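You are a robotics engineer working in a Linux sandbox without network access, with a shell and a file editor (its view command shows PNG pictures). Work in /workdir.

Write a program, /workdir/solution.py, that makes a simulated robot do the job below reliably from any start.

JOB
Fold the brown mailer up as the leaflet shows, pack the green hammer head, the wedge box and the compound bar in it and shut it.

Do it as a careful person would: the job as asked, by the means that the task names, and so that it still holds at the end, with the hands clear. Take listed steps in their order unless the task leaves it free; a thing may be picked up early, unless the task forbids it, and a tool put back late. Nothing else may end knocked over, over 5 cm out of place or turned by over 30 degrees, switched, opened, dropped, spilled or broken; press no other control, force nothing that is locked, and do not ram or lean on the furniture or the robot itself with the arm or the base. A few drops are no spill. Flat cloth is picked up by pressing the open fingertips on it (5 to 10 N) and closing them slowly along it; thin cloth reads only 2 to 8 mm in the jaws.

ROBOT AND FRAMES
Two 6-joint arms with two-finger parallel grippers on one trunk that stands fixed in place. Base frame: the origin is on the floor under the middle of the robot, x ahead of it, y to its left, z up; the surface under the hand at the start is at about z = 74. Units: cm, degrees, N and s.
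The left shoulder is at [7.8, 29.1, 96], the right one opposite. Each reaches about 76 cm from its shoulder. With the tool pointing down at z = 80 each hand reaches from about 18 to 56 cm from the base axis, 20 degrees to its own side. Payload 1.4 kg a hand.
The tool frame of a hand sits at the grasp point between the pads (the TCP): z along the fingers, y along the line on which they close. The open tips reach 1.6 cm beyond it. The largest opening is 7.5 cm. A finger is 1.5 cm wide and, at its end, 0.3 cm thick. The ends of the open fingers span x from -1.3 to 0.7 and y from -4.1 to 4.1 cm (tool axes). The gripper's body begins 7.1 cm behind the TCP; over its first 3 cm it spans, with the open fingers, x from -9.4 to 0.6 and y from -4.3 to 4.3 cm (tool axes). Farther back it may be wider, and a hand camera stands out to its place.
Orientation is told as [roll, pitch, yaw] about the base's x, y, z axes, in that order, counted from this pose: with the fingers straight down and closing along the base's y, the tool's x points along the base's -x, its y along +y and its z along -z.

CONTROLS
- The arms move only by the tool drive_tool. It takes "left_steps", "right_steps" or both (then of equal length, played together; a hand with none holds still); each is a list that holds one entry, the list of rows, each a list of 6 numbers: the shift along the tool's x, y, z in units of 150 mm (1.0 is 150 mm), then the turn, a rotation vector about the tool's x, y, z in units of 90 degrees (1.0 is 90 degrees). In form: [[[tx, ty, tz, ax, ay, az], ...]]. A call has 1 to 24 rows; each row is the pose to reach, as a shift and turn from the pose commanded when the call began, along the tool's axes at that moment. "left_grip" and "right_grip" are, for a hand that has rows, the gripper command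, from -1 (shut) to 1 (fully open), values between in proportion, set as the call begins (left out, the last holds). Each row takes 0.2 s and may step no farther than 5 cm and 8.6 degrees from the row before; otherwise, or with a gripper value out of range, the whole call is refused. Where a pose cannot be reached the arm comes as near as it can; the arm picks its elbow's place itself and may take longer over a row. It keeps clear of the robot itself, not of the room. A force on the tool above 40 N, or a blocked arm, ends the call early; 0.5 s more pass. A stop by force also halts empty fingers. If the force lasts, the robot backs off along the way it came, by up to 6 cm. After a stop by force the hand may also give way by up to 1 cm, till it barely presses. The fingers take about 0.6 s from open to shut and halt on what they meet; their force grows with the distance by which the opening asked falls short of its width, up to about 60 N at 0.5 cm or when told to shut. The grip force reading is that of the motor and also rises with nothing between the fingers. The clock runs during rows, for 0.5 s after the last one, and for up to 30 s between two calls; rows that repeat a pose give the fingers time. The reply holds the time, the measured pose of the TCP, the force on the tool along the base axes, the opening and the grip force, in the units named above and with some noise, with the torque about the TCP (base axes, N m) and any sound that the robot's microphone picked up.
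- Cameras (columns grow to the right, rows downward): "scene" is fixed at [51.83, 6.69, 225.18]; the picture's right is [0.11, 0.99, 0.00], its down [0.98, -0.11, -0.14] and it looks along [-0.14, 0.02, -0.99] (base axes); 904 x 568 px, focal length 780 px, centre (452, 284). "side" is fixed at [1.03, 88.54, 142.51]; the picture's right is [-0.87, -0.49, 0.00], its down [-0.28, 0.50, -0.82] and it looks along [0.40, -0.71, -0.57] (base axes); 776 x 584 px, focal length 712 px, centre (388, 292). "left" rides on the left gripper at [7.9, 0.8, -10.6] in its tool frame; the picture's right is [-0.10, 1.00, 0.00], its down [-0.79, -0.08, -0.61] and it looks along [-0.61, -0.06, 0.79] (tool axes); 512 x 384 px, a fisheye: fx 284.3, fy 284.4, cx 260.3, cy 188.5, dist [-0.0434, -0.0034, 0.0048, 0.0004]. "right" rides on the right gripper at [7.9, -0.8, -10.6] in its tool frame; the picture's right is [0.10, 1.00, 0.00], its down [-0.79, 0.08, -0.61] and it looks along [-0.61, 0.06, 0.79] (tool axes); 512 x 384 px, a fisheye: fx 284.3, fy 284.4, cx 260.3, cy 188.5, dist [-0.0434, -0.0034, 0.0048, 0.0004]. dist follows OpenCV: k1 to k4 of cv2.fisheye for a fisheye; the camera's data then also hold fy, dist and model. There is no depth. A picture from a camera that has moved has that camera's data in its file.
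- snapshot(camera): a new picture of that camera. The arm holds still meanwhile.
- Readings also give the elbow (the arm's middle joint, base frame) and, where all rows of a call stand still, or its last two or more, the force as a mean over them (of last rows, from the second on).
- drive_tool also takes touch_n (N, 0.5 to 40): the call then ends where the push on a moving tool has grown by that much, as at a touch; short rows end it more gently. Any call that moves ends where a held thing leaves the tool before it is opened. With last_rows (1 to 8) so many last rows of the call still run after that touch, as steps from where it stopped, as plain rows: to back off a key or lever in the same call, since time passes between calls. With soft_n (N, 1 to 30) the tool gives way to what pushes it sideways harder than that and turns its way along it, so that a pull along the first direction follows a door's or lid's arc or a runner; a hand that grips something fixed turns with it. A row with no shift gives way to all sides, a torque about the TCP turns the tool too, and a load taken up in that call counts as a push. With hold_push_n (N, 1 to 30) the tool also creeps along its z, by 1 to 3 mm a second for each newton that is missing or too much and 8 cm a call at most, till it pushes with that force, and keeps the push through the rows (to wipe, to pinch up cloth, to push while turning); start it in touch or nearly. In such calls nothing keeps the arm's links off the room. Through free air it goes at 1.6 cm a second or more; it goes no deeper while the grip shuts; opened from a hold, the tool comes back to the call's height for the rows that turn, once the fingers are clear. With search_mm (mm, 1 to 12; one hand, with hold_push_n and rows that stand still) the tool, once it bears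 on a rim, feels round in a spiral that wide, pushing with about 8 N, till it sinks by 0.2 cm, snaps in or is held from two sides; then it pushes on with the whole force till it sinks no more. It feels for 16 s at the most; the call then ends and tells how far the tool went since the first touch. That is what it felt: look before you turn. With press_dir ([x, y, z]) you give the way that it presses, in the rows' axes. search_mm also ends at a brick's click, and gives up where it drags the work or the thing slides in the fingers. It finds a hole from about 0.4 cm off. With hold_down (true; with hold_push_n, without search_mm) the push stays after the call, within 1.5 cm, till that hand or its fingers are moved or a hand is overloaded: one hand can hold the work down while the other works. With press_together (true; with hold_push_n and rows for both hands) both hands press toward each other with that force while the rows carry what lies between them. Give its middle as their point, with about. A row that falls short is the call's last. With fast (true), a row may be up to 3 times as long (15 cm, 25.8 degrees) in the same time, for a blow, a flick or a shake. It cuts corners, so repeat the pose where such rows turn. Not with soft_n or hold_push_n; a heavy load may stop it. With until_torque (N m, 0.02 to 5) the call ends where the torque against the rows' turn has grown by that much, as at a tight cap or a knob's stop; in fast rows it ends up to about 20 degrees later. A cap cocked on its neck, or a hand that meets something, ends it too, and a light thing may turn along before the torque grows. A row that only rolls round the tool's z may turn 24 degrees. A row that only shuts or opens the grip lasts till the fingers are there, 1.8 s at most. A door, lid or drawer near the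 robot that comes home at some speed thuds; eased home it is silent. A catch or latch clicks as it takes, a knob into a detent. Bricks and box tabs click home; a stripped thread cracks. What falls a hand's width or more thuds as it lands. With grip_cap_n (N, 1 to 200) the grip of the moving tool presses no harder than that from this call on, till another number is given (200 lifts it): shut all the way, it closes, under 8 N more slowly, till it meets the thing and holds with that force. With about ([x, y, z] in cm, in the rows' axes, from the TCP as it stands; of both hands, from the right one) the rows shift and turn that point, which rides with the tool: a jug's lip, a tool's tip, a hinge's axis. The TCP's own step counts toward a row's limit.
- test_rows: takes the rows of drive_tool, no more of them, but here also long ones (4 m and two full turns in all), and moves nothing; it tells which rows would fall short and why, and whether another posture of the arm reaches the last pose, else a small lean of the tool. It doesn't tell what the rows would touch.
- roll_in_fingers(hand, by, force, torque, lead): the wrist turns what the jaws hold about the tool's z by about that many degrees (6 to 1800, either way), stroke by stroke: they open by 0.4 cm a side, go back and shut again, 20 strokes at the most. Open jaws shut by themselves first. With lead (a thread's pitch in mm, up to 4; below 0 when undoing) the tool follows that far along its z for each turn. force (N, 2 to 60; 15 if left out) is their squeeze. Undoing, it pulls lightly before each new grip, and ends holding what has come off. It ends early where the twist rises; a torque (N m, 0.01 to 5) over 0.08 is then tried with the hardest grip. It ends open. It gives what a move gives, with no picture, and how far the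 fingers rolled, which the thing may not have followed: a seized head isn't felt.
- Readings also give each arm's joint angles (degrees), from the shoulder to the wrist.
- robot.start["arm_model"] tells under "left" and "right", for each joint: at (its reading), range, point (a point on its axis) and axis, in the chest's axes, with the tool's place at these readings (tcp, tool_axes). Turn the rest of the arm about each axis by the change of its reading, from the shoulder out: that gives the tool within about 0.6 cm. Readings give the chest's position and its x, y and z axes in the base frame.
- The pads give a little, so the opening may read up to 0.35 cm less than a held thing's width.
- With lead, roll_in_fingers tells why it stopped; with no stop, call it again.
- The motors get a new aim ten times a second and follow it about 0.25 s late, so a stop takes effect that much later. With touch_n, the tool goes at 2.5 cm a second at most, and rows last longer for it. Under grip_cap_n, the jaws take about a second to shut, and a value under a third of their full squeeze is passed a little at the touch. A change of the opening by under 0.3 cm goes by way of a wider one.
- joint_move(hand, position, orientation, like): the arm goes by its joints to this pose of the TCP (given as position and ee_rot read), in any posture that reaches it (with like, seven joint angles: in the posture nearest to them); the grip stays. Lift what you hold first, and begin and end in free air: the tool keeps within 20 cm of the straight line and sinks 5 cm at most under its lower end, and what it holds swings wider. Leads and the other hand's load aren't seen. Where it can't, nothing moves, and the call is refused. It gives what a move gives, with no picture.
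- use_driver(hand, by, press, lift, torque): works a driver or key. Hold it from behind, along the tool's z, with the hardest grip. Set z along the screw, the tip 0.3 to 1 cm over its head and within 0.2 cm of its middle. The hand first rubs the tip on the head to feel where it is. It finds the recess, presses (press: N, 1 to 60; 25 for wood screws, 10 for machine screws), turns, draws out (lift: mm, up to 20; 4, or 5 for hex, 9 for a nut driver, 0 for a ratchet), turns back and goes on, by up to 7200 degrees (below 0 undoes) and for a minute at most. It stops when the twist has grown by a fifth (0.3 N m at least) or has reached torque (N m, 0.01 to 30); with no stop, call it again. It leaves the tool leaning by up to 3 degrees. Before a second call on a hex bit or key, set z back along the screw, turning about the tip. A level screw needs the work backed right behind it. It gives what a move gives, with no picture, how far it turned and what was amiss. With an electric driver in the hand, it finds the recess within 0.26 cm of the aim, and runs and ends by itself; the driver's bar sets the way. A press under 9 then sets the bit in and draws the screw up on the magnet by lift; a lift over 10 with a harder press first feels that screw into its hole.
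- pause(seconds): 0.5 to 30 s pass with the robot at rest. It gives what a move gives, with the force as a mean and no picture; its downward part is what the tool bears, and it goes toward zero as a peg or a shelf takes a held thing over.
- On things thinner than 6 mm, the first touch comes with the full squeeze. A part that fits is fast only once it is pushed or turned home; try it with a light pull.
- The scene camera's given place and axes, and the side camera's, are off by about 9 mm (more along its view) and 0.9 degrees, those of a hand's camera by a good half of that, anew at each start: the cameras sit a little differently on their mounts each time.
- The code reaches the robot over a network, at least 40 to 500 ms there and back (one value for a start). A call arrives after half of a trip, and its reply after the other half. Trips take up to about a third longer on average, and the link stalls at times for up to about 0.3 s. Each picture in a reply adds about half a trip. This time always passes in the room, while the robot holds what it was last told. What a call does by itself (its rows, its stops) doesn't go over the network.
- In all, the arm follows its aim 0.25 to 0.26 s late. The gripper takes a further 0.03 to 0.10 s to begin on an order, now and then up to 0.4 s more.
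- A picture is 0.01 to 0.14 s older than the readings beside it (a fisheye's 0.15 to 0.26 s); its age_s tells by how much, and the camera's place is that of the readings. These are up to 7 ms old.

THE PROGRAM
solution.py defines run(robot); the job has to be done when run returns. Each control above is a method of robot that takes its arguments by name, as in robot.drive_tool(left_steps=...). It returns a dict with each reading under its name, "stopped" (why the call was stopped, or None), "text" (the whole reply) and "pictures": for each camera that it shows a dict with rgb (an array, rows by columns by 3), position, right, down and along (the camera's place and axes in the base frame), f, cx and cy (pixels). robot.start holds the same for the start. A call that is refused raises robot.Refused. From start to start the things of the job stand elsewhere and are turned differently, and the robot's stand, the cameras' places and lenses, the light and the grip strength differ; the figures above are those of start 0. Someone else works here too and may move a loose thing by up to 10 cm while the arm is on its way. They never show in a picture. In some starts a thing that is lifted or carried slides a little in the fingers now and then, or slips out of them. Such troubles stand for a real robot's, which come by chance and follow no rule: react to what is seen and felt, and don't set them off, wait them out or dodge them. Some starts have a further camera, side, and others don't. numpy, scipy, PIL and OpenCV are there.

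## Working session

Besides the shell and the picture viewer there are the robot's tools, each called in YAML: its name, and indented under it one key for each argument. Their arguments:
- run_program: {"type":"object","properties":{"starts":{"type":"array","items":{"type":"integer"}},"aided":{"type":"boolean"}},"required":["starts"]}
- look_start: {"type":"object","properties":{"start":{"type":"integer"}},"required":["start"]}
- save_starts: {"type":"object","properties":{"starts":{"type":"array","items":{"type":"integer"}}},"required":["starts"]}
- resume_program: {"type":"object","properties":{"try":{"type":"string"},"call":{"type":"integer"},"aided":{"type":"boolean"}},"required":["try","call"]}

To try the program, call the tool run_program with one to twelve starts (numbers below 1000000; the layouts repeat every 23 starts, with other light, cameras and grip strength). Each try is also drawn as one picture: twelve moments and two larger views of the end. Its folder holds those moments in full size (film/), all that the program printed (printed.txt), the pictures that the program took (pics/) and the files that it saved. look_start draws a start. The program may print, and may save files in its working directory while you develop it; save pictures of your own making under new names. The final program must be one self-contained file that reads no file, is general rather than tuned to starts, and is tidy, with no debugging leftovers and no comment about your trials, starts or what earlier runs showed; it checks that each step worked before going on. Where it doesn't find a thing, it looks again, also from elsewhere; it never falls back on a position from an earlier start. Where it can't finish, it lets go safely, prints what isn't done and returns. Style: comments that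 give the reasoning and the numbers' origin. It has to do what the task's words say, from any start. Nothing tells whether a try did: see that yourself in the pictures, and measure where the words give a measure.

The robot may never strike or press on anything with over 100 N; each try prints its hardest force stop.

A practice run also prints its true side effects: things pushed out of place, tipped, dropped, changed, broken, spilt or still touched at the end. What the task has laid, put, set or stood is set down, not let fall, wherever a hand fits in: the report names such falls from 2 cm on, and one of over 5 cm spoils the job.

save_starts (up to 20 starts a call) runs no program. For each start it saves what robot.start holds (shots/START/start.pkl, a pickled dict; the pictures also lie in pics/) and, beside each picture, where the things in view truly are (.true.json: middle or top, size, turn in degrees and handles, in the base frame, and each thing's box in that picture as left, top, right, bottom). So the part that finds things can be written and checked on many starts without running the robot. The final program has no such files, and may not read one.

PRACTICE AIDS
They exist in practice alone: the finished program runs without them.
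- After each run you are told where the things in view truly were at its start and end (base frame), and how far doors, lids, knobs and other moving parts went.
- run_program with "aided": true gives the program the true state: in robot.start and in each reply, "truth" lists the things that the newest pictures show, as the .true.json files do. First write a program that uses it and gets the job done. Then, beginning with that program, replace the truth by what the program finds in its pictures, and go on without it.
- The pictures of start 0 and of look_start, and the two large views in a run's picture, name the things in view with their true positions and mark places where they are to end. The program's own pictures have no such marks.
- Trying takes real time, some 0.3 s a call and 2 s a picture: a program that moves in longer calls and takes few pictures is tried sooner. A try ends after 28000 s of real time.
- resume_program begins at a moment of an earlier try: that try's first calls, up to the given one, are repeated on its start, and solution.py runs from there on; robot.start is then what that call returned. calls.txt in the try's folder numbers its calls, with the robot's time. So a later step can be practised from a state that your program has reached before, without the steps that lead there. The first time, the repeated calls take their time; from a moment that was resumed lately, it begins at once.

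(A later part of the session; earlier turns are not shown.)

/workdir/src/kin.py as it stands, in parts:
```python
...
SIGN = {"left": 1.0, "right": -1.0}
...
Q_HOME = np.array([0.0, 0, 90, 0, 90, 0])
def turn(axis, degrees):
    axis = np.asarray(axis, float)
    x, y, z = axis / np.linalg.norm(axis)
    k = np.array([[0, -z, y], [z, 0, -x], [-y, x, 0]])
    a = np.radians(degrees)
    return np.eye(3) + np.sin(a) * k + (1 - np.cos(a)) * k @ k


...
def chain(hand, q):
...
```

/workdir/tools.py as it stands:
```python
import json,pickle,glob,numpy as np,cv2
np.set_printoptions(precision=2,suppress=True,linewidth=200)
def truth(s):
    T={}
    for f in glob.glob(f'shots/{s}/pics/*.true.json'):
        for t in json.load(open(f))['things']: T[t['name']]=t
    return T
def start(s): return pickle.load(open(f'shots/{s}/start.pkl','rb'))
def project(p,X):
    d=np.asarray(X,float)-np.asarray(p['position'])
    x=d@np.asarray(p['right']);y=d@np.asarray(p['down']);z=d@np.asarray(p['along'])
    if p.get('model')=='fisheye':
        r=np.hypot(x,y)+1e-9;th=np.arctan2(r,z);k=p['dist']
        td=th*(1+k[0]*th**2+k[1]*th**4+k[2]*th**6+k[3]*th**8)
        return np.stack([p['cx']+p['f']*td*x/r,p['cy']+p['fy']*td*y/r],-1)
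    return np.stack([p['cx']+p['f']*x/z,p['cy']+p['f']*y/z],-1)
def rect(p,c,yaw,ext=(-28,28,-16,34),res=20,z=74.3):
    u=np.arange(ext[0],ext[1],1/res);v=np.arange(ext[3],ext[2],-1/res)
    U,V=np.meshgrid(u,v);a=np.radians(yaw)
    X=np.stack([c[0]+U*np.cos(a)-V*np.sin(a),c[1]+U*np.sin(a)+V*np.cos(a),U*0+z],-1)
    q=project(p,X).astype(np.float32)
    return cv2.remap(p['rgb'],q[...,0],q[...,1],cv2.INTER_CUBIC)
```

View /workdir/v/g.png

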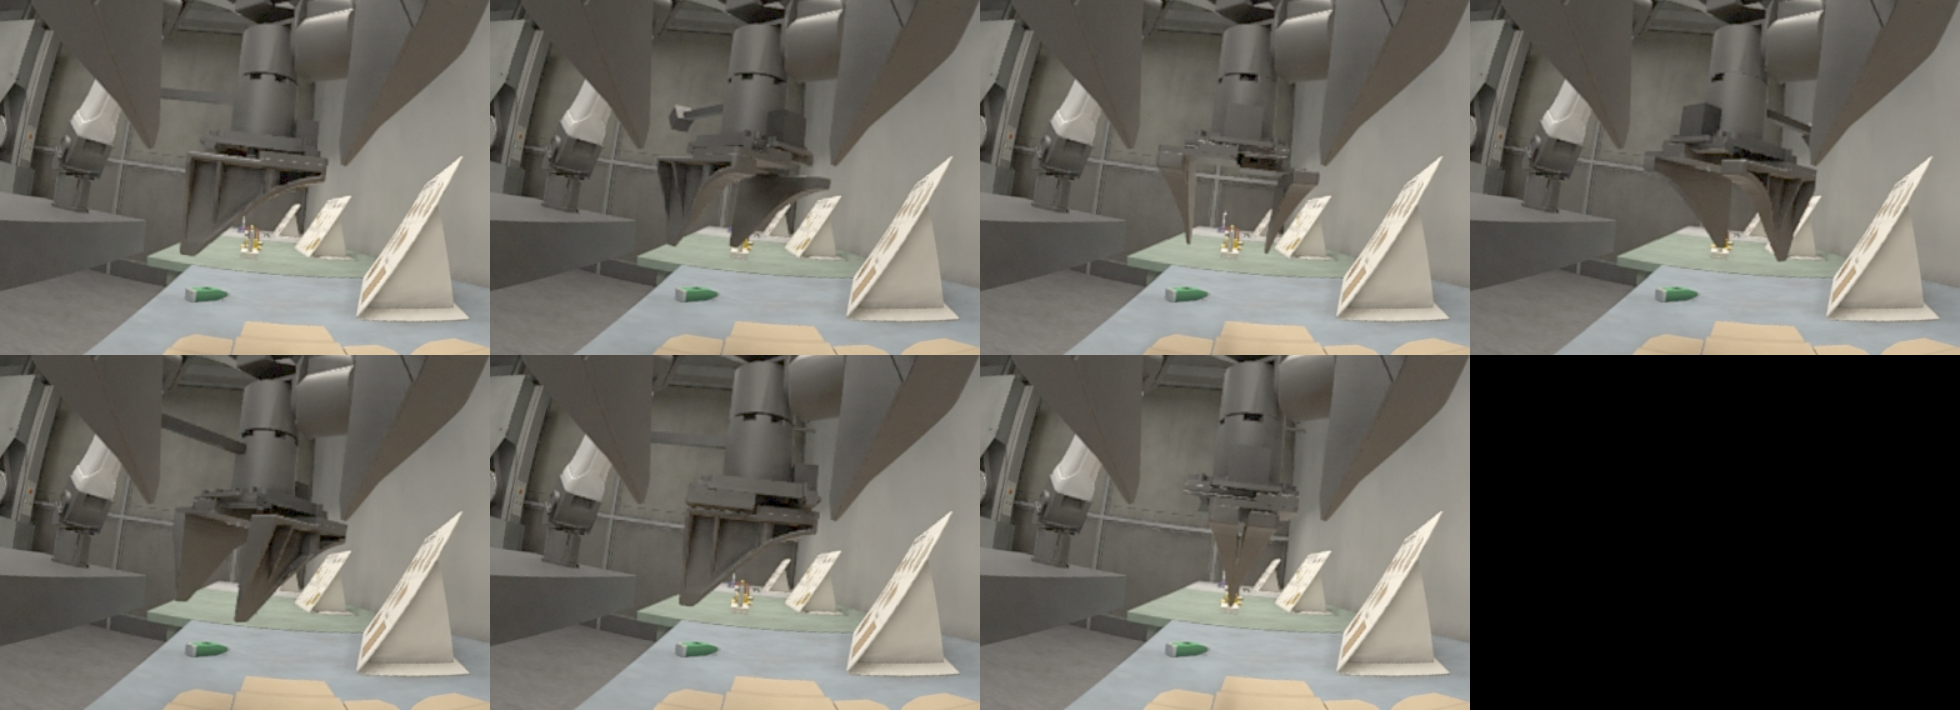

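View /workdir/v/l.png

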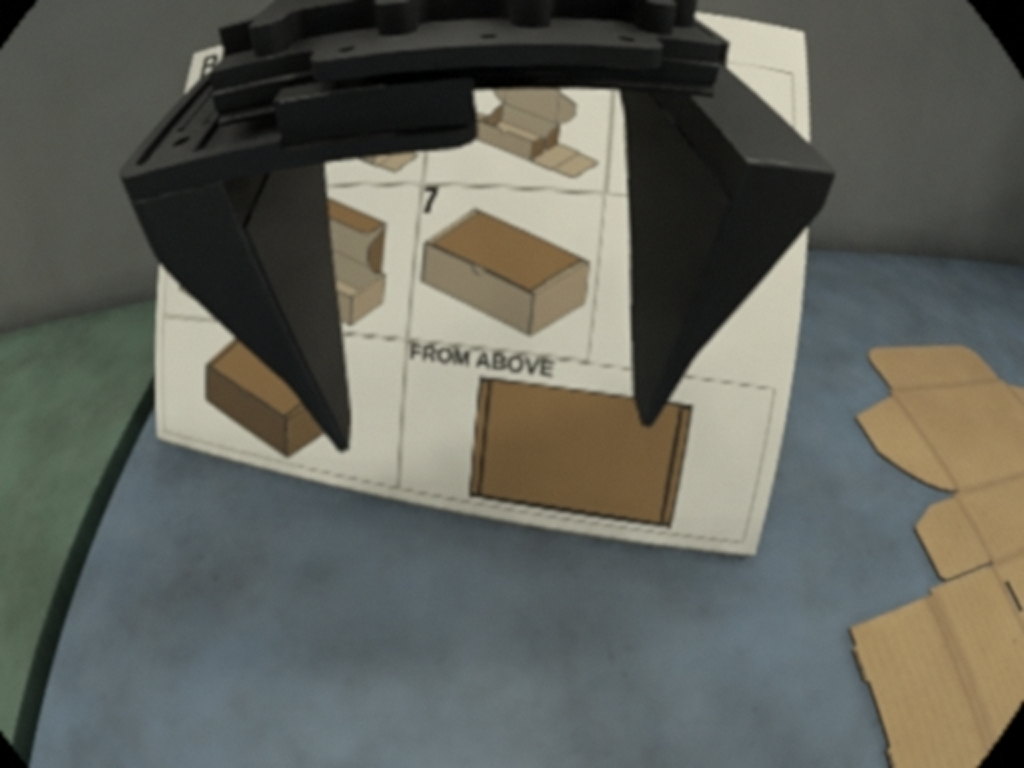

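```bash
cd /workdir && cat > cal1.py <<'E'
exec(open('src/kin.py').read())
from tools import *
from scipy.optimize import least_squares
from scipy.ndimage import map_coordinates
import sys
half=[(1.1,-12.85),(10,-12.85),None,(10.2,-12.6),(13.4,-12.45),(15.75,-11),(15.75,-6.9),None,(17.3,-5.87),(24.3,-5.6),(24.3,-4.5),None,(24.3,-2),(24.3,2),None,(24.3,4.5),(24.3,5.6),(17.3,5.87),None,(15.75,6.9),(15.75,11),(13.4,12.45),(11.5,12.55),None,(11.4,13.95),(13.1,15.5),(15,18.3),(15,22.2),(9.4,24.1),None,(8.75,25.2),(8.7,29),None,(6.7,31),(0,31)]
P=[];N=[];ID=[]
for k,(a,b) in enumerate(zip(half,half[1:])):
    if a is None or b is None: continue
    a=np.array(a);b=np.array(b);L=np.linalg.norm(b-a);d=(b-a)/L
    for t in np.arange(0.4,L-0.3,0.5):
        for s in(1,-1):
            p=a+d*t;P.append([s*p[0],p[1],0]);N.append([s*d[1],-d[0],0]);ID.append(k)
P=np.array(P);N=np.array(N);ID=np.array(ID)
def moved(p,x):
    q=dict(p);R=Rotation.from_rotvec(x[3:6],degrees=True).as_matrix()
    q['position']=p['position']+x[:3]
    for k in('right','down','along'): q[k]=R@p[k]
    return q
def measure(p,X,Nw,W):
    im=p['rgb'].astype(np.float32);F=im[...,0]-im[...,2];G=im.sum(2)
    a=project(p,X);T=np.cross(Nw,[0,0,1]);t=project(p,X+.1*T)-a;t/=np.linalg.norm(t,axis=1)[:,None]
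    n=np.stack([t[:,1],-t[:,0]],1);sc=((project(p,X+.1*Nw)-a)*n).sum(1)*10;n*=np.sign(sc)[:,None]
    s=np.arange(-W-4,W+4.1,.5);q=a[:,None]+s[None,:,None]*n[:,None]
    f=map_coordinates(F,[q[...,1],q[...,0]],order=1);g=map_coordinates(G,[q[...,1],q[...,0]],order=1)
    d=f[:,6:-10]-f[:,10:-6];i=d.argmax(1);r=np.arange(len(a))
    fi,fo=f[r,i+1],f[r,i+15];gi,go=g[r,i+1],g[r,i+15]
    ok=(fi/(gi+1)>.1)&(fo/(go+1)<.03)&(go>.4*gi)&(i>0)&(i<d.shape[1]-1)
    seg=np.stack([f[r,i+k] for k in range(2,15)],1)
    off=(np.clip((seg-fo[:,None])/(fi-fo+1e-6)[:,None],-.1,1.1).sum(1)-6.5)*.5
    return ok,a+(s[i+8]+off)[:,None]*n,n,abs(sc)
def fit(p,X,Nw):
    x=np.zeros(6)
    for W in (35,20,10,5,4):
        ok,m,n,sc=measure(moved(p,x),X,Nw,W)
        fn=lambda x:np.r_[((project(moved(p,x),X[ok])-m[ok])*n[ok]).sum(1),x[:3]*W/15,x[3:]*W/60]
        x=least_squares(fn,x,loss='cauchy',f_scale=W/8).x
    return x,ok,m,n,fn(x)[:-6],sc
if __name__=='__main__':
  out={};E=[]
  for run in sorted(glob.glob('runs/004_*')):
    D=pickle.load(open(run+'/cal.pkl','rb'));o=[]
    T={t['name']:t for t in D[0][3]['truth']};c=np.array(T['brown mailer']['centre'])
    v=np.array(T['brown mailer right inner wall']['handles'][0])-T['brown mailer left inner wall']['handles'][0];yaw=np.degrees(np.arctan2(v[1],v[0]))
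    Rb=turn([0,0,1],yaw);X=P@Rb.T+[c[0],c[1],74.3];Nw=N@Rb.T
    for tag,h,r,s in D:
        if tag!='cal':continue
        p=s['pictures'][h];x,ok,m,n,res,sc=fit(p,X,Nw)
        q=np.delete(r[h+'_joint angles'],2)
        if '6' in run: print(h,q,x,ok.sum(),round(np.median(abs(res)),2))
        E+=list(zip(ID[ok],-res/sc[ok]))
        pp={k:v for k,v in p.items() if k!='rgb'}
        o.append(dict(h=h,q=q,p=pp,x=x,X=X[ok],m=m[ok],n=n[ok],res=np.median(abs(res)),r=r,id=ID[ok],N=Nw[ok]))
    out[run]=o
  E=np.array(E)
  for k in np.unique(ID): print(half[k],half[k+1],round(np.median(E[E[:,0]==k,1]),3))
  pickle.dump(out,open('cal1.pkl','wb'))
E
time python3 cal1.py
```

```text
left [37.5 48.1 58.7 78.8 88.3 90.4] [ 0.13 -0.2  -0.8   1.88  0.43 -0.62] 166 0.13
left [42.1 22.7 92.4 66.4 90.3 53.1] [ 0.27  0.04 -0.42  2.14  0.51 -0.08] 200 0.13
left [ 24.8  28.1  94.1  60.   84.6 -41.7] [ 0.07  0.18 -0.11  1.3   0.57 -0.34] 153 0.14
left [28.1 24.5 83.1 77.9 91.3 10.4] [ 0.16  0.02 -0.11  1.68  0.84 -0.3 ] 212 0.11
left [44.1 30.3 91.7 65.4 93.7 65.8] [ 0.28  0.05 -0.57  1.97  0.32 -0.24] 190 0.15
left [ 35.   46.3  72.9  67.2 107.4  10.7] [ 0.2   0.18 -0.15  1.69  0.67 -0.27] 150 0.1
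left [ 59.8  16.2 105.6  42.  123.6 -86.3] [ 0.67  0.16 -0.31  2.45  0.21 -0.04] 191 0.13
left [ 42.   57.6  51.7  78.1  90.4 -26.1] [ 0.31  0.34 -0.11  1.88  0.27 -0.14] 115 0.09
left [ 21.5   1.2 116.4  55.4  74.5  26.9] [ 0.06 -0.11 -0.24  1.75  1.04 -0.26] 200 0.1
left [23.3 35.8 65.1 82.4 69.9 -2.7] [ 0.12  0.09 -0.09  1.67  0.78  0.02] 200 0.1
left [40.2 24.9 99.1 53.7 87.1 -7.1] [ 0.15  0.33 -0.15  1.98  0.54 -0.13] 171 0.14
left [52.7 45.3 66.3 62.6 91.9 58.8] [ 0.25  0.23 -0.68  2.39  0.19 -0.12] 201 0.17
left [ 29.1   8.9 100.   74.9 103.3 -38.7] [ 0.63  1.7  -0.24 -1.    1.31 -0.7 ] 68 0.11
left [ 63.7  43.2  69.7  62.8 118.3  -9. ] [ 0.4   0.29 -0.43  2.48 -0.17 -0.2 ] 152 0.11
left [ 25.   15.4 107.4  57.6  77.3  34.2] [ 0.15 -0.08 -0.29  1.76  0.88 -0.23] 200 0.14
left [ 44.4 -29.6 146.3  33.4 125.1 -62.5] [ 0.5   0.43 -0.42  1.76  0.48  0.07] 163 0.17
left [  50.4   22.6  108.3   26.9  117.  -104. ] [ 0.83  0.29 -0.45  2.25  0.69  0.1 ] 160 0.22
left [ 18.4 -26.8 135.1  47.8  98.5 -53.5] [ 0.11  0.19 -0.57  1.17  1.   -0.07] 162 0.14
left [ 26.    1.8 136.3  24.3  73.1   8. ] [ 0.2   0.12 -0.15  1.69  0.34  0.28] 170 0.15
left [ 67.5  33.4  96.5  42.3 121.2 -28.8] [ 0.46  0.55 -0.32  2.14 -0.4  -0.24] 130 0.08
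left [ 30.   35.   78.8  65.9  89.2 -98.6] [ 0.43  0.5  -0.37  1.69  1.    0.04] 162 0.16
left [ 15.8  17.2  87.   70.5  73.3 -63.9] [-0.05  0.24 -0.23  1.42  1.09  0.09] 220 0.11
left [ 32.1  27.8  87.3  60.7  93.2 -97.7] [ 0.38  0.4  -0.4   1.56  1.1   0.11] 180 0.14
left [ 9.2 28.8 81.8 76.4 54.7 24.8] [ 0.22 -0.41 -0.16  1.47  0.79 -0.33] 201 0.14
left [ 30.3  -6.7 139.7  24.4  77.3  55. ] [ 0.33 -0.21 -0.45  2.17  0.92  0.39] 188 0.1
left [ 60.2  22.3  89.7  63.9 124.5 -34.8] [ 0.44  0.39 -0.12  2.18 -0.04 -0.2 ] 200 0.1
right [ 32.7   0.  131.8  30.8  87.5 -19.7] [-1.12  0.69 -0.61  3.9  -0.91 -1.61] 206 0.12
right [38.7 39.5 78.2 58.4 87.3 17.1] [-0.82  0.67 -0.52  3.48 -0.44 -2.44] 178 0.15
right [ 26.9  28.9  74.   66.8  83.7 -45.3] [-1.23  0.42 -0.75  3.5  -1.21 -1.87] 190 0.12
right [ 29.1  39.7  56.9  78.5  82.3 -29.1] [-1.21  0.46 -0.76  3.33 -1.05 -2.29] 186 0.11
right [ 35.8  42.1  69.2  78.4  94.8 -62.7] [-1.8  -0.33 -1.09  3.66 -1.61 -3.05] 147 0.13
right [ 30.3  44.5  61.9  66.7  75.6 -23.1] [-1.22  0.6  -0.61  3.2  -0.71 -1.86] 169 0.11
right [ 59.6  17.5  97.2  46.5 117.4 -62.5] [-1.44 -0.54 -1.58  4.9   0.74 -1.3 ] 155 0.12
right [ 12.8  -1.9 110.7  66.8  91.6 -37.9] [-1.16  0.51 -0.89  3.23 -2.73 -2.23] 181 0.1
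right [  2.7  34.3  75.8  79.4  68.3 -32.4] [-0.84  0.5  -0.59  2.13 -2.68 -2.58] 216 0.1
right [ 36.7  -1.  125.2  42.5  88.2 -25.7] [-1.36  0.63 -0.69  3.91 -0.62 -1.84] 210 0.12
right [  0.6  11.3 127.9  50.5  47.1 -19.3] [-0.64  0.51  0.05  1.86 -2.23 -2.32] 180 0.11
right [ 62.2  26.5  86.1  63.3 113.9  -7. ] [-1.67  0.63 -1.33  4.08  0.8  -2.07] 169 0.11
right [39.7 40.  78.  57.5 89.   6.9] [-1.01  0.62 -0.69  3.5  -0.44 -2.51] 169 0.13
right [ 47.9  36.3  90.4  26.5 107.3 -83.1] [-1.22 -0.86 -1.27  4.86  0.   -0.92] 109 0.12
right [ 26.8  20.3 102.8  58.4  94.9 -69.8] [-1.72 -0.32 -0.85  3.61 -2.05 -2.7 ] 173 0.14
right [ 47.2  27.2  88.9  45.2 117.  -59.6] [-1.42 -0.24 -1.49  4.79 -0.43 -0.97] 175 0.12
right [ 41.2  14.3 111.6  52.8  90.2  66.2] [-0.2   0.73  0.09  3.61 -0.35 -2.3 ] 188 0.11
right [ 32.4  20.9 109.5  37.7  74.9  88.3] [-0.04 -0.21  0.61  3.69 -0.28 -1.6 ] 154 0.09
right [39.7 49.  52.8 78.7 95.4 57.7] [-0.11  0.6  -0.26  3.76 -0.45 -2.73] 169 0.13
right [ 45.7  34.9  90.9  39.9  93.1 -62.6] [-1.67 -0.45 -1.21  4.31 -0.24 -2.02] 139 0.13
right [ 12.7   9.5 105.2  41.5  89.8 -92.5] [-1.3  -0.38 -0.54  3.75 -2.56 -1.18] 192 0.14
right [ 66.4   9.8 127.   22.7 130.2 -75.1] [-1.17 -0.82 -1.32  4.8   1.03 -0.82] 148 0.11
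right [ 65.7  36.2  79.4  72.2 121.1  12.4] [-1.58  0.55 -1.63  4.47  0.45 -2.48] 171 0.11
right [ 49.   11.2  98.2  69.3 112.1 -34.5] [-1.79  0.18 -1.41  4.37 -0.62 -2.25] 203 0.13
right [ 49.7  22.2  84.4  76.9 117.5 -22.7] [-1.66  0.06 -1.6   4.45 -0.68 -2.64] 192 0.1
right [ 32.   57.4  44.1  79.6  76.6 -68.3] [-1.51 -0.1  -0.28  4.04 -2.08 -2.65] 148 0.13
(1.1, -12.85) (10, -12.85) -0.001
(10.2, -12.6) (13.4, -12.45) 0.007
(13.4, -12.45) (15.75, -11) -0.018
(15.75, -11) (15.75, -6.9) 0.012
(17.3, -5.87) (24.3, -5.6) 0.009
(24.3, -5.6) (24.3, -4.5) -0.044
(24.3, -2) (24.3, 2) -0.046
(24.3, 4.5) (24.3, 5.6) -0.048
(24.3, 5.6) (17.3, 5.87) 0.027
(15.75, 6.9) (15.75, 11) -0.002
(15.75, 11) (13.4, 12.45) 0.003
(13.4, 12.45) (11.5, 12.55) 0.021
(11.4, 13.95) (13.1, 15.5) 0.1
(13.1, 15.5) (15, 18.3) 0.092
(15, 18.3) (15, 22.2) -0.001
(15, 22.2) (9.4, 24.1) 0.02
(8.75, 25.2) (8.7, 29) 0.03
(6.7, 31) (0, 31) -0.018
real	0m5.733s
user	0m5.717s
sys	0m0.196s
```

```bash
cd /workdir && cat > cal2.py <<'E'
exec(open('src/kin.py').read())
from tools import *
from scipy.optimize import least_squares
out=pickle.load(open('cal1.pkl','rb'))
def grav(h,q):
    p,R,P,A=chain(h,q)
    coms=[(1.4,(P[1]+P[2])/2,1),(1.0,(P[2]+P[3])/2,2),(.45,P[3]*.2+.8*P[4]+A[4]*SIGN[h]*5,3),(.4,P[5],4),(.7,p+R@[-4.2,0,-9.5],5)]
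    t=np.zeros(6)
    for m,c,k in coms:
        for j in range(k+1): t[j]+=np.cross(c-P[j],[0,0,-9.81*m])@A[j]/100
    return t
def cam(p): return np.array(p['position']),np.stack([p['right'],p['down'],p['along']],1)
mount={}
for h in SIGN:
    L=[]
    for o in out.values():
        for d in o:
            if d['h']!=h: continue
            p,R,_,_=chain(h,d['q']);c,C=cam(d['p']);L.append(np.r_[R.T@(c-p),(R.T@C).ravel()])
    L=np.array(L);print(h,np.round(L.mean(0),4).tolist(),L.std(0)[:3],L.std(0)[3:].max());mount[h]=L.mean(0)
for name,use in [('off+mount',[0,1]),('+sag',[0,1,2]),('+sag+lash',[0,1,2,3]),('+sag+scale',[0,1,2,4]),('+sag+base',[0,1,2,5]),('all',[0,1,2,3,4,5])]:
  print('==',name)
  for run,o in out.items():
    for h in SIGN:
        D=[d for d in o if d['h']==h]
        for a,b in zip([D[0]]+D,D): b['dq']=np.sign(b['q']-a['q'])
        D=[d for d in D if len(d['X'])>110 and d['res']<.2]
        for d in D:
            d['g']=grav(h,d['q']);p,R,_,_=chain(h,d['q']);c,C=cam(d['p']);d['loc']=R.T@(c-p),R.T@C
            d['true']=c+d['x'][:3],Rotation.from_rotvec(d['x'][3:],degrees=True).as_matrix()@C
        def res(z):
            x=np.zeros((6,6));x[use]=z.reshape(-1,6);r=[]
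            for d in D:
                ls=np.tanh(d['g']/.03);ls[0]=-d['dq'][0]
                p,R,_,_=chain(h,d['q']+x[0]+x[2]*d['g']+x[3]*ls+x[4]*(d['q']-Q_HOME)/100)
                B=Rotation.from_rotvec(x[5,3:],degrees=True).as_matrix();b=np.array([6,30*SIGN[h],92]);p=b+B@(p-b)+x[5,:3];R=B@R
                c=p+R@(d['loc'][0]+x[1,:3]);C=R@Rotation.from_rotvec(x[1,3:],degrees=True).as_matrix()@d['loc'][1]
                tip=C.T@(p-c)
                r.append(np.r_[d['true'][0]+d['true'][1]@tip-p,Rotation.from_matrix(d['true'][1]@C.T).as_rotvec(degrees=True)*.3])
            return np.r_[np.ravel(r),z*.03]
        z=least_squares(res,np.zeros(6*len(use)),loss='soft_l1',f_scale=.15,max_nfev=8).x
        r=res(z)[:-len(z)].reshape(-1,6)
        print(run[-7:],h,len(D),'rms',np.sqrt((r**2).mean(0)),z if name in('off+mount','+sag+lash') else '')
E
time python3 cal2.py
```

```text
left [7.9575, 0.7851, -10.7676, -0.0979, -0.787, -0.6091, 0.9952, -0.0775, -0.0598, -0.0001, -0.612, 0.7908] [0.06 0.07 0.04] 0.0018618895087981386
right [7.9554, -0.7852, -10.6371, 0.097, -0.7872, -0.6091, 0.9953, 0.077, 0.059, 0.0004, -0.6119, 0.7909] [0.09 0.09 0.05] 0.002558037766474175
== off+mount
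start18 left 25 rms [0.1  0.09 0.13 0.11 0.06 0.05] [ 0.39  0.36  0.28 -0.7   1.54 -0.65 -0.19  0.3   0.55 -0.23 -0.24  0.04]
start18 right 24 rms [0.06 0.1  0.18 0.07 0.1  0.05] [-0.47 -0.37  1.33 -1.96 -2.41  0.04  0.27 -0.25 -1.27  0.19 -0.01 -2.8 ]
_start6 left 24 rms [0.12 0.18 0.19 0.07 0.05 0.05] [-0.47  1.01 -1.21  1.8   0.9  -0.08  0.09 -0.09  0.45 -0.24 -0.16  0.59]
_start6 right 25 rms [0.25 0.3  0.24 0.07 0.14 0.05] [-0.07 -1.13  3.89 -5.33 -2.62  2.86  0.14  0.51 -0.8   0.43 -0.11 -0.43]
_start7 left 24 rms [0.13 0.14 0.16 0.08 0.1  0.06] [-0.52 -0.63  2.29 -2.41 -1.47  1.35 -0.19 -0.53 -0.74  0.09 -0.41 -1.02]
_start7 right 25 rms [0.08 0.13 0.1  0.05 0.05 0.06] [ 0.05  0.47 -0.18 -0.15  0.48 -1.57 -0.39 -0.26  0.84  0.3  -0.07 -1.17]
== +sag
start18 left 25 rms [0.1  0.1  0.11 0.12 0.14 0.08] 
start18 right 24 rms [0.07 0.09 0.17 0.08 0.11 0.05] 
_start6 left 24 rms [0.15 0.17 0.17 0.1  0.1  0.06] 
_start6 right 25 rms [0.18 0.24 0.21 0.14 0.15 0.06] 
_start7 left 24 rms [0.11 0.13 0.12 0.1  0.07 0.05] 
_start7 right 25 rms [0.08 0.12 0.09 0.04 0.04 0.06] 
== +sag+lash
start18 left 25 rms [0.1  0.09 0.11 0.12 0.14 0.08] [ 0.25  0.1  -0.01 -0.37  1.1  -0.51 -0.24  0.32  0.65 -0.57 -0.06  0.43  0.    0.01  0.01  0.03 -0.01 -0.    0.03  0.1  -0.01  0.01  0.11 -0.03]
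start18 right 24 rms [0.07 0.09 0.16 0.09 0.1  0.05] [-0.52 -0.49  0.19 -1.63 -2.52 -1.39  0.29  0.04 -1.15  0.17 -0.08 -1.42 -0.    0.06  0.14 -0.03  0.2   0.    0.01 -0.49  0.19  0.05  0.04  0.03]
_start6 left 24 rms [0.13 0.16 0.18 0.09 0.08 0.06] [-0.47  0.45 -0.16  0.7   0.88 -0.33  0.06 -0.16  0.26 -0.35  0.09  0.37  0.   -0.   -0.06  0.23 -0.02 -0.    0.11  0.45 -0.16  0.42  0.1  -0.16]
_start6 right 25 rms [0.17 0.23 0.2  0.15 0.16 0.06] [-0.07 -1.5   1.29 -4.87 -2.53  2.19  0.02  0.62 -0.57  0.34 -0.1   0.22  0.    0.16  0.27 -1.11  1.6   0.01 -0.05 -1.49  1.29  0.35 -0.13  0.57]
_start7 left 24 rms [0.11 0.13 0.12 0.1  0.07 0.05] [-0.5  -1.04  1.31 -2.34 -1.44  1.32 -0.22 -0.52 -0.59  0.11 -0.32 -1.08 -0.    0.13 -0.07  0.36  1.09 -0.    0.03 -1.05  1.31  0.07 -0.04 -0.21]
_start7 right 25 rms [0.07 0.11 0.09 0.04 0.04 0.06] [ 0.09  0.04 -0.08 -0.16  0.48 -1.57 -0.38 -0.25  0.96  0.31  0.01 -1.11 -0.    0.03 -0.04  0.55  0.58 -0.01  0.09  0.04 -0.08  0.07  0.01 -0.17]
== +sag+scale
start18 left 25 rms [0.1  0.09 0.11 0.12 0.13 0.08] 
start18 right 24 rms [0.07 0.09 0.16 0.09 0.09 0.05] 
_start6 left 24 rms [0.15 0.16 0.17 0.09 0.09 0.07] 
_start6 right 25 rms [0.11 0.15 0.23 0.12 0.15 0.11] 
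_start7 left 24 rms [0.08 0.1  0.13 0.1  0.06 0.06] 
_start7 right 25 rms [0.08 0.1  0.09 0.05 0.04 0.08] 
== +sag+base
start18 left 25 rms [0.09 0.08 0.07 0.09 0.14 0.04] 
start18 right 24 rms [0.06 0.08 0.04 0.05 0.04 0.04] 
_start6 left 24 rms [0.11 0.09 0.07 0.09 0.06 0.05] 
_start6 right 25 rms [0.16 0.16 0.21 0.09 0.17 0.07] 
_start7 left 24 rms [0.06 0.08 0.03 0.04 0.03 0.05] 
_start7 right 25 rms [0.05 0.1  0.06 0.04 0.02 0.06] 
== all
start18 left 25 rms [0.08 0.08 0.06 0.08 0.14 0.04] 
start18 right 24 rms [0.05 0.07 0.04 0.04 0.04 0.04] 
_start6 left 24 rms [0.1  0.09 0.08 0.08 0.06 0.05] 
_start6 right 25 rms [0.14 0.13 0.22 0.09 0.15 0.07] 
_start7 left 24 rms [0.05 0.08 0.03 0.04 0.03 0.04] 
_start7 right 25 rms [0.05 0.08 0.06 0.04 0.03 0.06] 
real	0m32.399s
user	0m32.401s
sys	0m0.053s
```

```bash
cd /workdir && cat > cal3.py <<'E'
exec(open('cal2.py').read().split("for name,use")[0])
def skew(v): return np.array([[0,-v[2],v[1]],[v[2],0,-v[0]],[-v[1],v[0],0]])
k=np.pi/180
def feats(h,d):
    q=d['q'];p,R,P,A=chain(h,q);c,C=cam(d['p'])
    J=np.r_[np.cross(A,p-P).T*k,A.T]
    g=grav(h,q);F={}
    F['off']=J*2
    F['mount']=np.c_[np.r_[R,np.zeros((3,3))]*.5,np.r_[-skew(p-c)@R*k,R]*.5]
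    F['bt']=np.r_[np.eye(3),np.zeros((3,3))]
    F['br']=np.r_[-skew(p-P[0])*k,np.eye(3)][:,:2]
    F['sag']=(J*g)[:,1:5]*[.2,.2,1,1]
    F['lash']=J*np.tanh(g/.03)*.3
    F['dir']=J*d['dq']*.3
    F['scale']=J*(q-Q_HOME)/100
    F['len']=np.r_[np.array([(P[2]-P[1])/26,(P[3]-P[2])/25,(P[4]-P[3])/7.4]).T,np.zeros((3,3))]*.3
    y=np.r_[d['x'][:3]+Rotation.from_rotvec(d['x'][3:]*k).apply(p-c)-(p-c),d['x'][3:]]
    return F,y
W=np.array([1,1,1,.3,.3,.3])/.07
for use,show in [('off mount',0),('off mount bt',1),('off mount br',0),('off mount bt br',0),('off mount bt sag',1),('off mount bt lash dir',1),('off mount bt scale',0),('off mount bt len',0)]:
  print('==',use)
  for run,o in out.items():
    for h in SIGN:
        D=[d for d in o if d['h']==h]
        for a,b in zip([D[0]]+D,D): b['dq']=np.sign(b['q']-a['q'])
        D=[d for d in D if len(d['X'])>110 and d['res']<.2]
        FY=[feats(h,d) for d in D]
        A=np.array([np.hstack([F[u] for u in use.split()])*W[:,None] for F,y in FY]);Y=np.array([y*W for F,y in FY])
        w=np.ones(len(D))
        for it in range(10):
            a=(A*w[:,None,None]).reshape(-1,A.shape[2]);z=np.linalg.solve(a.T@a+np.eye(a.shape[1]),a.T@(Y*w[:,None]).ravel())
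            r=Y-A@z;w=1/np.sqrt(1+(r**2).sum(1)/12)
        print(run[-7:],h[0],(w>.5).sum(),len(D),np.sqrt(((r/W)[w>.5]**2).mean(0)),(z if use=='off mount bt' else z[15:]) if show else '')
E
python3 cal3.py
```

```text
left [7.9575, 0.7851, -10.7676, -0.0979, -0.787, -0.6091, 0.9952, -0.0775, -0.0598, -0.0001, -0.612, 0.7908] [0.06 0.07 0.04] 0.0018618895087981386
right [7.9554, -0.7852, -10.6371, 0.097, -0.7872, -0.6091, 0.9953, 0.077, 0.059, 0.0004, -0.6119, 0.7909] [0.09 0.09 0.05] 0.002558037766474175
== off mount
start18 l 24 25 [0.1  0.08 0.12 0.34 0.2  0.17] 
start18 r 22 24 [0.07 0.1  0.13 0.23 0.35 0.17] 
_start6 l 21 24 [0.12 0.16 0.11 0.2  0.17 0.14] 
_start6 r 14 25 [0.15 0.2  0.15 0.22 0.27 0.22] 
_start7 l 22 24 [0.12 0.11 0.14 0.25 0.32 0.19] 
_start7 r 25 25 [0.08 0.13 0.1  0.15 0.19 0.2 ] 
== off mount bt
start18 l 24 25 [0.08 0.07 0.12 0.3  0.19 0.17] [ 0.12  0.04  0.09 -0.13  0.79 -0.42 -0.32  0.62  0.83 -0.43 -0.56 -0.07  0.02 -0.17 -0.34]
start18 r 24 24 [0.06 0.1  0.16 0.17 0.27 0.16] [-0.45 -0.06  0.53 -1.01 -1.19 -1.46  0.6   0.52 -2.32  0.38 -0.11 -0.55 -0.34  0.1   0.14]
_start6 l 24 24 [0.09 0.08 0.1  0.22 0.21 0.15] [ 0.02  0.02  0.17  0.7   0.49 -0.07  0.46 -0.42  0.23 -0.32 -0.44  0.09  0.73 -0.11 -0.28]
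_start6 r 24 25 [0.07 0.11 0.1  0.15 0.23 0.16] [-0.28  0.22  0.03 -1.67 -1.39  0.94 -0.53  1.    0.11  0.79  0.15  0.04 -1.34 -0.65  0.21]
_start7 l 24 24 [0.07 0.11 0.12 0.24 0.21 0.18] [-0.41  0.08  0.06 -0.57 -0.74  1.   -0.5  -0.57 -0.97  0.21 -0.77 -0.15 -0.56  0.23 -0.18]
_start7 r 25 25 [0.08 0.12 0.1  0.14 0.18 0.2 ] [-0.03  0.09 -0.02  0.02  0.24 -1.35 -0.69 -0.08  1.44  0.6  -0.2  -0.26  0.06  0.17 -0.24]
== off mount br
start18 l 25 25 [0.08 0.09 0.07 0.18 0.12 0.11] 
start18 r 24 24 [0.07 0.09 0.09 0.17 0.16 0.13] 
_start6 l 21 24 [0.11 0.15 0.09 0.16 0.21 0.14] 
_start6 r 14 25 [0.12 0.2  0.14 0.28 0.21 0.18] 
_start7 l 24 24 [0.12 0.14 0.1  0.2  0.17 0.15] 
_start7 r 25 25 [0.07 0.12 0.07 0.16 0.14 0.2 ] 
== off mount bt br
start18 l 25 25 [0.08 0.07 0.05 0.17 0.12 0.11] 
start18 r 24 24 [0.06 0.08 0.06 0.15 0.14 0.13] 
_start6 l 24 24 [0.08 0.08 0.08 0.16 0.17 0.15] 
_start6 r 24 25 [0.05 0.1  0.05 0.14 0.13 0.16] 
_start7 l 24 24 [0.06 0.09 0.04 0.15 0.11 0.15] 
_start7 r 25 25 [0.06 0.11 0.07 0.16 0.14 0.2 ] 
== off mount bt sag
start18 l 25 25 [0.08 0.09 0.13 0.26 0.18 0.17] [ 0.28 -1.31  0.76  0.04]
start18 r 24 24 [0.06 0.09 0.14 0.23 0.2  0.16] [ 0.42 -0.67  0.63  0.95]
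_start6 l 24 24 [0.08 0.08 0.08 0.2  0.2  0.15] [0.3  0.9  0.27 0.46]
_start6 r 24 25 [0.06 0.1  0.1  0.13 0.16 0.16] [0.21 0.18 0.36 0.65]
_start7 l 24 24 [0.07 0.1  0.12 0.22 0.17 0.18] [ 0.33 -0.44  0.75  0.36]
_start7 r 25 25 [0.07 0.11 0.09 0.13 0.12 0.2 ] [ 0.36 -0.29  0.57  0.46]
== off mount bt lash dir
start18 l 25 25 [0.07 0.08 0.13 0.28 0.18 0.15] [ 0.    0.    0.02  0.31  0.06 -0.4  -0.14  0.08 -0.17 -0.28  0.11  0.19]
start18 r 24 24 [0.06 0.09 0.15 0.15 0.22 0.14] [ 0.   -0.01  0.07  0.63  0.21 -0.36 -0.25  0.07  0.12 -0.11 -0.23 -0.26]
_start6 l 24 24 [0.08 0.08 0.1  0.21 0.2  0.14] [ 0.   -0.    0.03  0.56  0.13 -0.06 -0.09  0.03 -0.18 -0.08 -0.05 -0.06]
_start6 r 24 25 [0.06 0.1  0.1  0.13 0.14 0.14] [ 0.    0.03  0.01  0.5   0.23 -0.04 -0.31 -0.01 -0.17 -0.21 -0.28 -0.12]
_start7 l 24 24 [0.07 0.09 0.12 0.22 0.16 0.17] [ 0.    0.02 -0.02  0.25 -0.13 -0.3  -0.33  0.03  0.17 -0.25 -0.35 -0.18]
_start7 r 25 25 [0.06 0.11 0.1  0.1  0.14 0.17] [ 0.    0.01 -0.01  0.56  0.01  0.14 -0.26  0.12 -0.1  -0.12 -0.29 -0.3 ]
== off mount bt scale
start18 l 25 25 [0.08 0.09 0.12 0.25 0.17 0.16] 
start18 r 24 24 [0.06 0.08 0.13 0.22 0.23 0.18] 
_start6 l 24 24 [0.08 0.07 0.1  0.2  0.22 0.14] 
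_start6 r 24 25 [0.06 0.1  0.1  0.13 0.19 0.16] 
_start7 l 24 24 [0.07 0.09 0.11 0.24 0.16 0.18] 
_start7 r 25 25 [0.07 0.09 0.09 0.13 0.13 0.22] 
== off mount bt len
start18 l 24 25 [0.08 0.07 0.13 0.3  0.19 0.17] 
start18 r 24 24 [0.06 0.09 0.16 0.17 0.27 0.16] 
_start6 l 24 24 [0.08 0.08 0.1  0.22 0.21 0.15] 
_start6 r 24 25 [0.07 0.1  0.1  0.15 0.23 0.16] 
_start7 l 24 24 [0.06 0.1  0.12 0.24 0.2  0.18] 
_start7 r 25 25 [0.08 0.09 0.1  0.14 0.17 0.2 ] 
```

```bash
cd /workdir && cat > cal4.py <<'E'
exec(open('cal3.py').read().split("for use,show")[0])
use='off mount bt br sag lash dir';ims=[];Z={}
for run,o in out.items():
    DD=pickle.load(open(run+'/cal.pkl','rb'))
    for h in SIGN:
        D=[d for d in o if d['h']==h]
        for a,b in zip([D[0]]+D,D): b['dq']=np.sign(b['q']-a['q'])
        D=[d for d in D if len(d['X'])>110 and d['res']<.2]
        FY=[feats(h,d) for d in D]
        A=np.array([np.hstack([F[u] for u in use.split()])*W[:,None] for F,y in FY]);Y=np.array([y*W for F,y in FY])
        w=np.ones(len(D))
        for it in range(10):
            a=(A*w[:,None,None]).reshape(-1,A.shape[2]);H=a.T@a+np.eye(a.shape[1]);z=np.linalg.solve(H,a.T@(Y*w[:,None]).ravel())
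            r=Y-A@z;w=1/np.sqrt(1+(r**2).sum(1)/12)
        print(run[-7:],h[0],np.sqrt(((r/W)[w>.5]**2).mean(0)),'off',z[:6]*2,'mount',z[6:12]/2,'base',z[12:17],'\n     sag',z[17:21]*[.2,.2,1,1],'lash',z[21:27]*.3,'dir',z[27:]*.3)
        Z[run,h]=z
        L=mount[h];C=Rotation.from_rotvec(z[9:12]*.5*k).as_matrix()@L[3:].reshape(3,3)
        p=dict(D[0]['p']);p.update(position=L[:3]+z[6:9]*.5,right=C[:,0],down=C[:,1],along=C[:,2])
        I=[s['pictures'][h]['rgb'] for t,hh,r,s in DD if t=='cal' and hh==h]
        im=np.mean(I[:16],0);im=(255*(im/255)**.6).astype(np.uint8)
        im=cv2.resize(im[120:230,150:380],None,fx=4,fy=4,interpolation=cv2.INTER_CUBIC)
        for s in(1,-1):
            for X in([.7,3.75*s,1.6],[.7,4.1*s,1.6],[-.7,3.75*s,1.6],[.7,3.75*s,0],[.7,3.75*s,-1.6]):
                u=(project(p,X)-[150,120]+.5)*4-.5;cv2.circle(im,tuple(int(round(a)) for a in u),2,(255,0,0),-1)
        ims.append(im)
print(np.sqrt(np.diag(np.linalg.inv(H)))[6:9]*.5)
pickle.dump(Z,open('cal4.pkl','wb'))
cv2.imwrite('v/a.png',np.vstack([np.hstack(ims[i:i+2]) for i in(0,2,4)])[...,::-1])
E
python3 cal4.py
```

```text
left [7.9575, 0.7851, -10.7676, -0.0979, -0.787, -0.6091, 0.9952, -0.0775, -0.0598, -0.0001, -0.612, 0.7908] [0.06 0.07 0.04] 0.0018618895087981386
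right [7.9554, -0.7852, -10.6371, 0.097, -0.7872, -0.6091, 0.9953, 0.077, 0.059, 0.0004, -0.6119, 0.7909] [0.09 0.09 0.05] 0.002558037766474175
start18 l [0.07 0.07 0.04 0.11 0.09 0.1 ] off [ 0.24  0.05  0.84 -0.33  0.89 -0.79] mount [-0.15  0.36  0.37 -0.19 -0.22 -0.03] base [ 0.23 -0.16 -0.52  0.13 -1.04] 
     sag [ 0.04 -0.11  0.51  0.22] lash [ 0.    0.    0.02  0.05  0.03 -0.04] dir [-0.04 -0.02 -0.04 -0.06 -0.01  0.03]
start18 r [0.06 0.07 0.04 0.13 0.12 0.11] off [-0.96 -0.61  1.08 -2.09 -3.02 -2.89] mount [ 0.34  0.23 -1.1   0.07 -0.02 -0.26] base [-0.26  0.05  0.1  -0.58 -0.53] 
     sag [ 0.05 -0.02  0.12  0.17] lash [ 0.   -0.01  0.02  0.16  0.03  0.04] dir [-0.05 -0.03 -0.   -0.   -0.05 -0.05]
_start6 l [0.06 0.07 0.06 0.13 0.14 0.14] off [ 0.13  0.11 -0.71  1.32  0.67 -0.02] mount [ 0.22 -0.16  0.2  -0.11 -0.12  0.02] base [ 0.83 -0.05 -0.27 -0.01 -0.76] 
     sag [0.04 0.21 0.13 0.62] lash [ 0.    0.   -0.02  0.13  0.04 -0.02] dir [-0.03 -0.03 -0.   -0.   -0.05 -0.03]
_start6 r [0.05 0.08 0.04 0.12 0.06 0.12] off [-0.53  0.19  0.05 -3.55 -3.16  1.99] mount [-0.25  0.45  0.18  0.26  0.11  0.04] base [-1.27 -0.7   0.31 -0.36 -0.48] 
     sag [0.03 0.03 0.16 0.49] lash [0.   0.   0.   0.1  0.   0.04] dir [-0.08 -0.04 -0.02 -0.03 -0.08 -0.04]
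_start7 l [0.05 0.07 0.03 0.12 0.09 0.13] off [-0.77 -0.05  0.08 -1.1  -2.05  2.06] mount [-0.26 -0.24 -0.46  0.18 -0.34 -0.09] base [-0.44  0.33 -0.26  0.38 -0.69] 
     sag [ 0.04 -0.01  0.38  0.05] lash [ 0.   -0.    0.    0.03  0.01 -0.1 ] dir [-0.07 -0.01  0.02 -0.02 -0.1  -0.07]
_start7 r [0.04 0.09 0.06 0.12 0.09 0.16] off [-0.01 -0.14 -0.22 -0.03  0.04 -2.58] mount [-0.34 -0.08  0.86  0.21 -0.05 -0.14] base [ 0.14  0.09 -0.21 -0.22 -0.57] 
     sag [0.05 0.02 0.36 0.06] lash [ 0.   -0.   -0.    0.09  0.04  0.11] dir [-0.07 -0.01 -0.03 -0.03 -0.1  -0.1 ]
[0.03 0.11 0.09]
```

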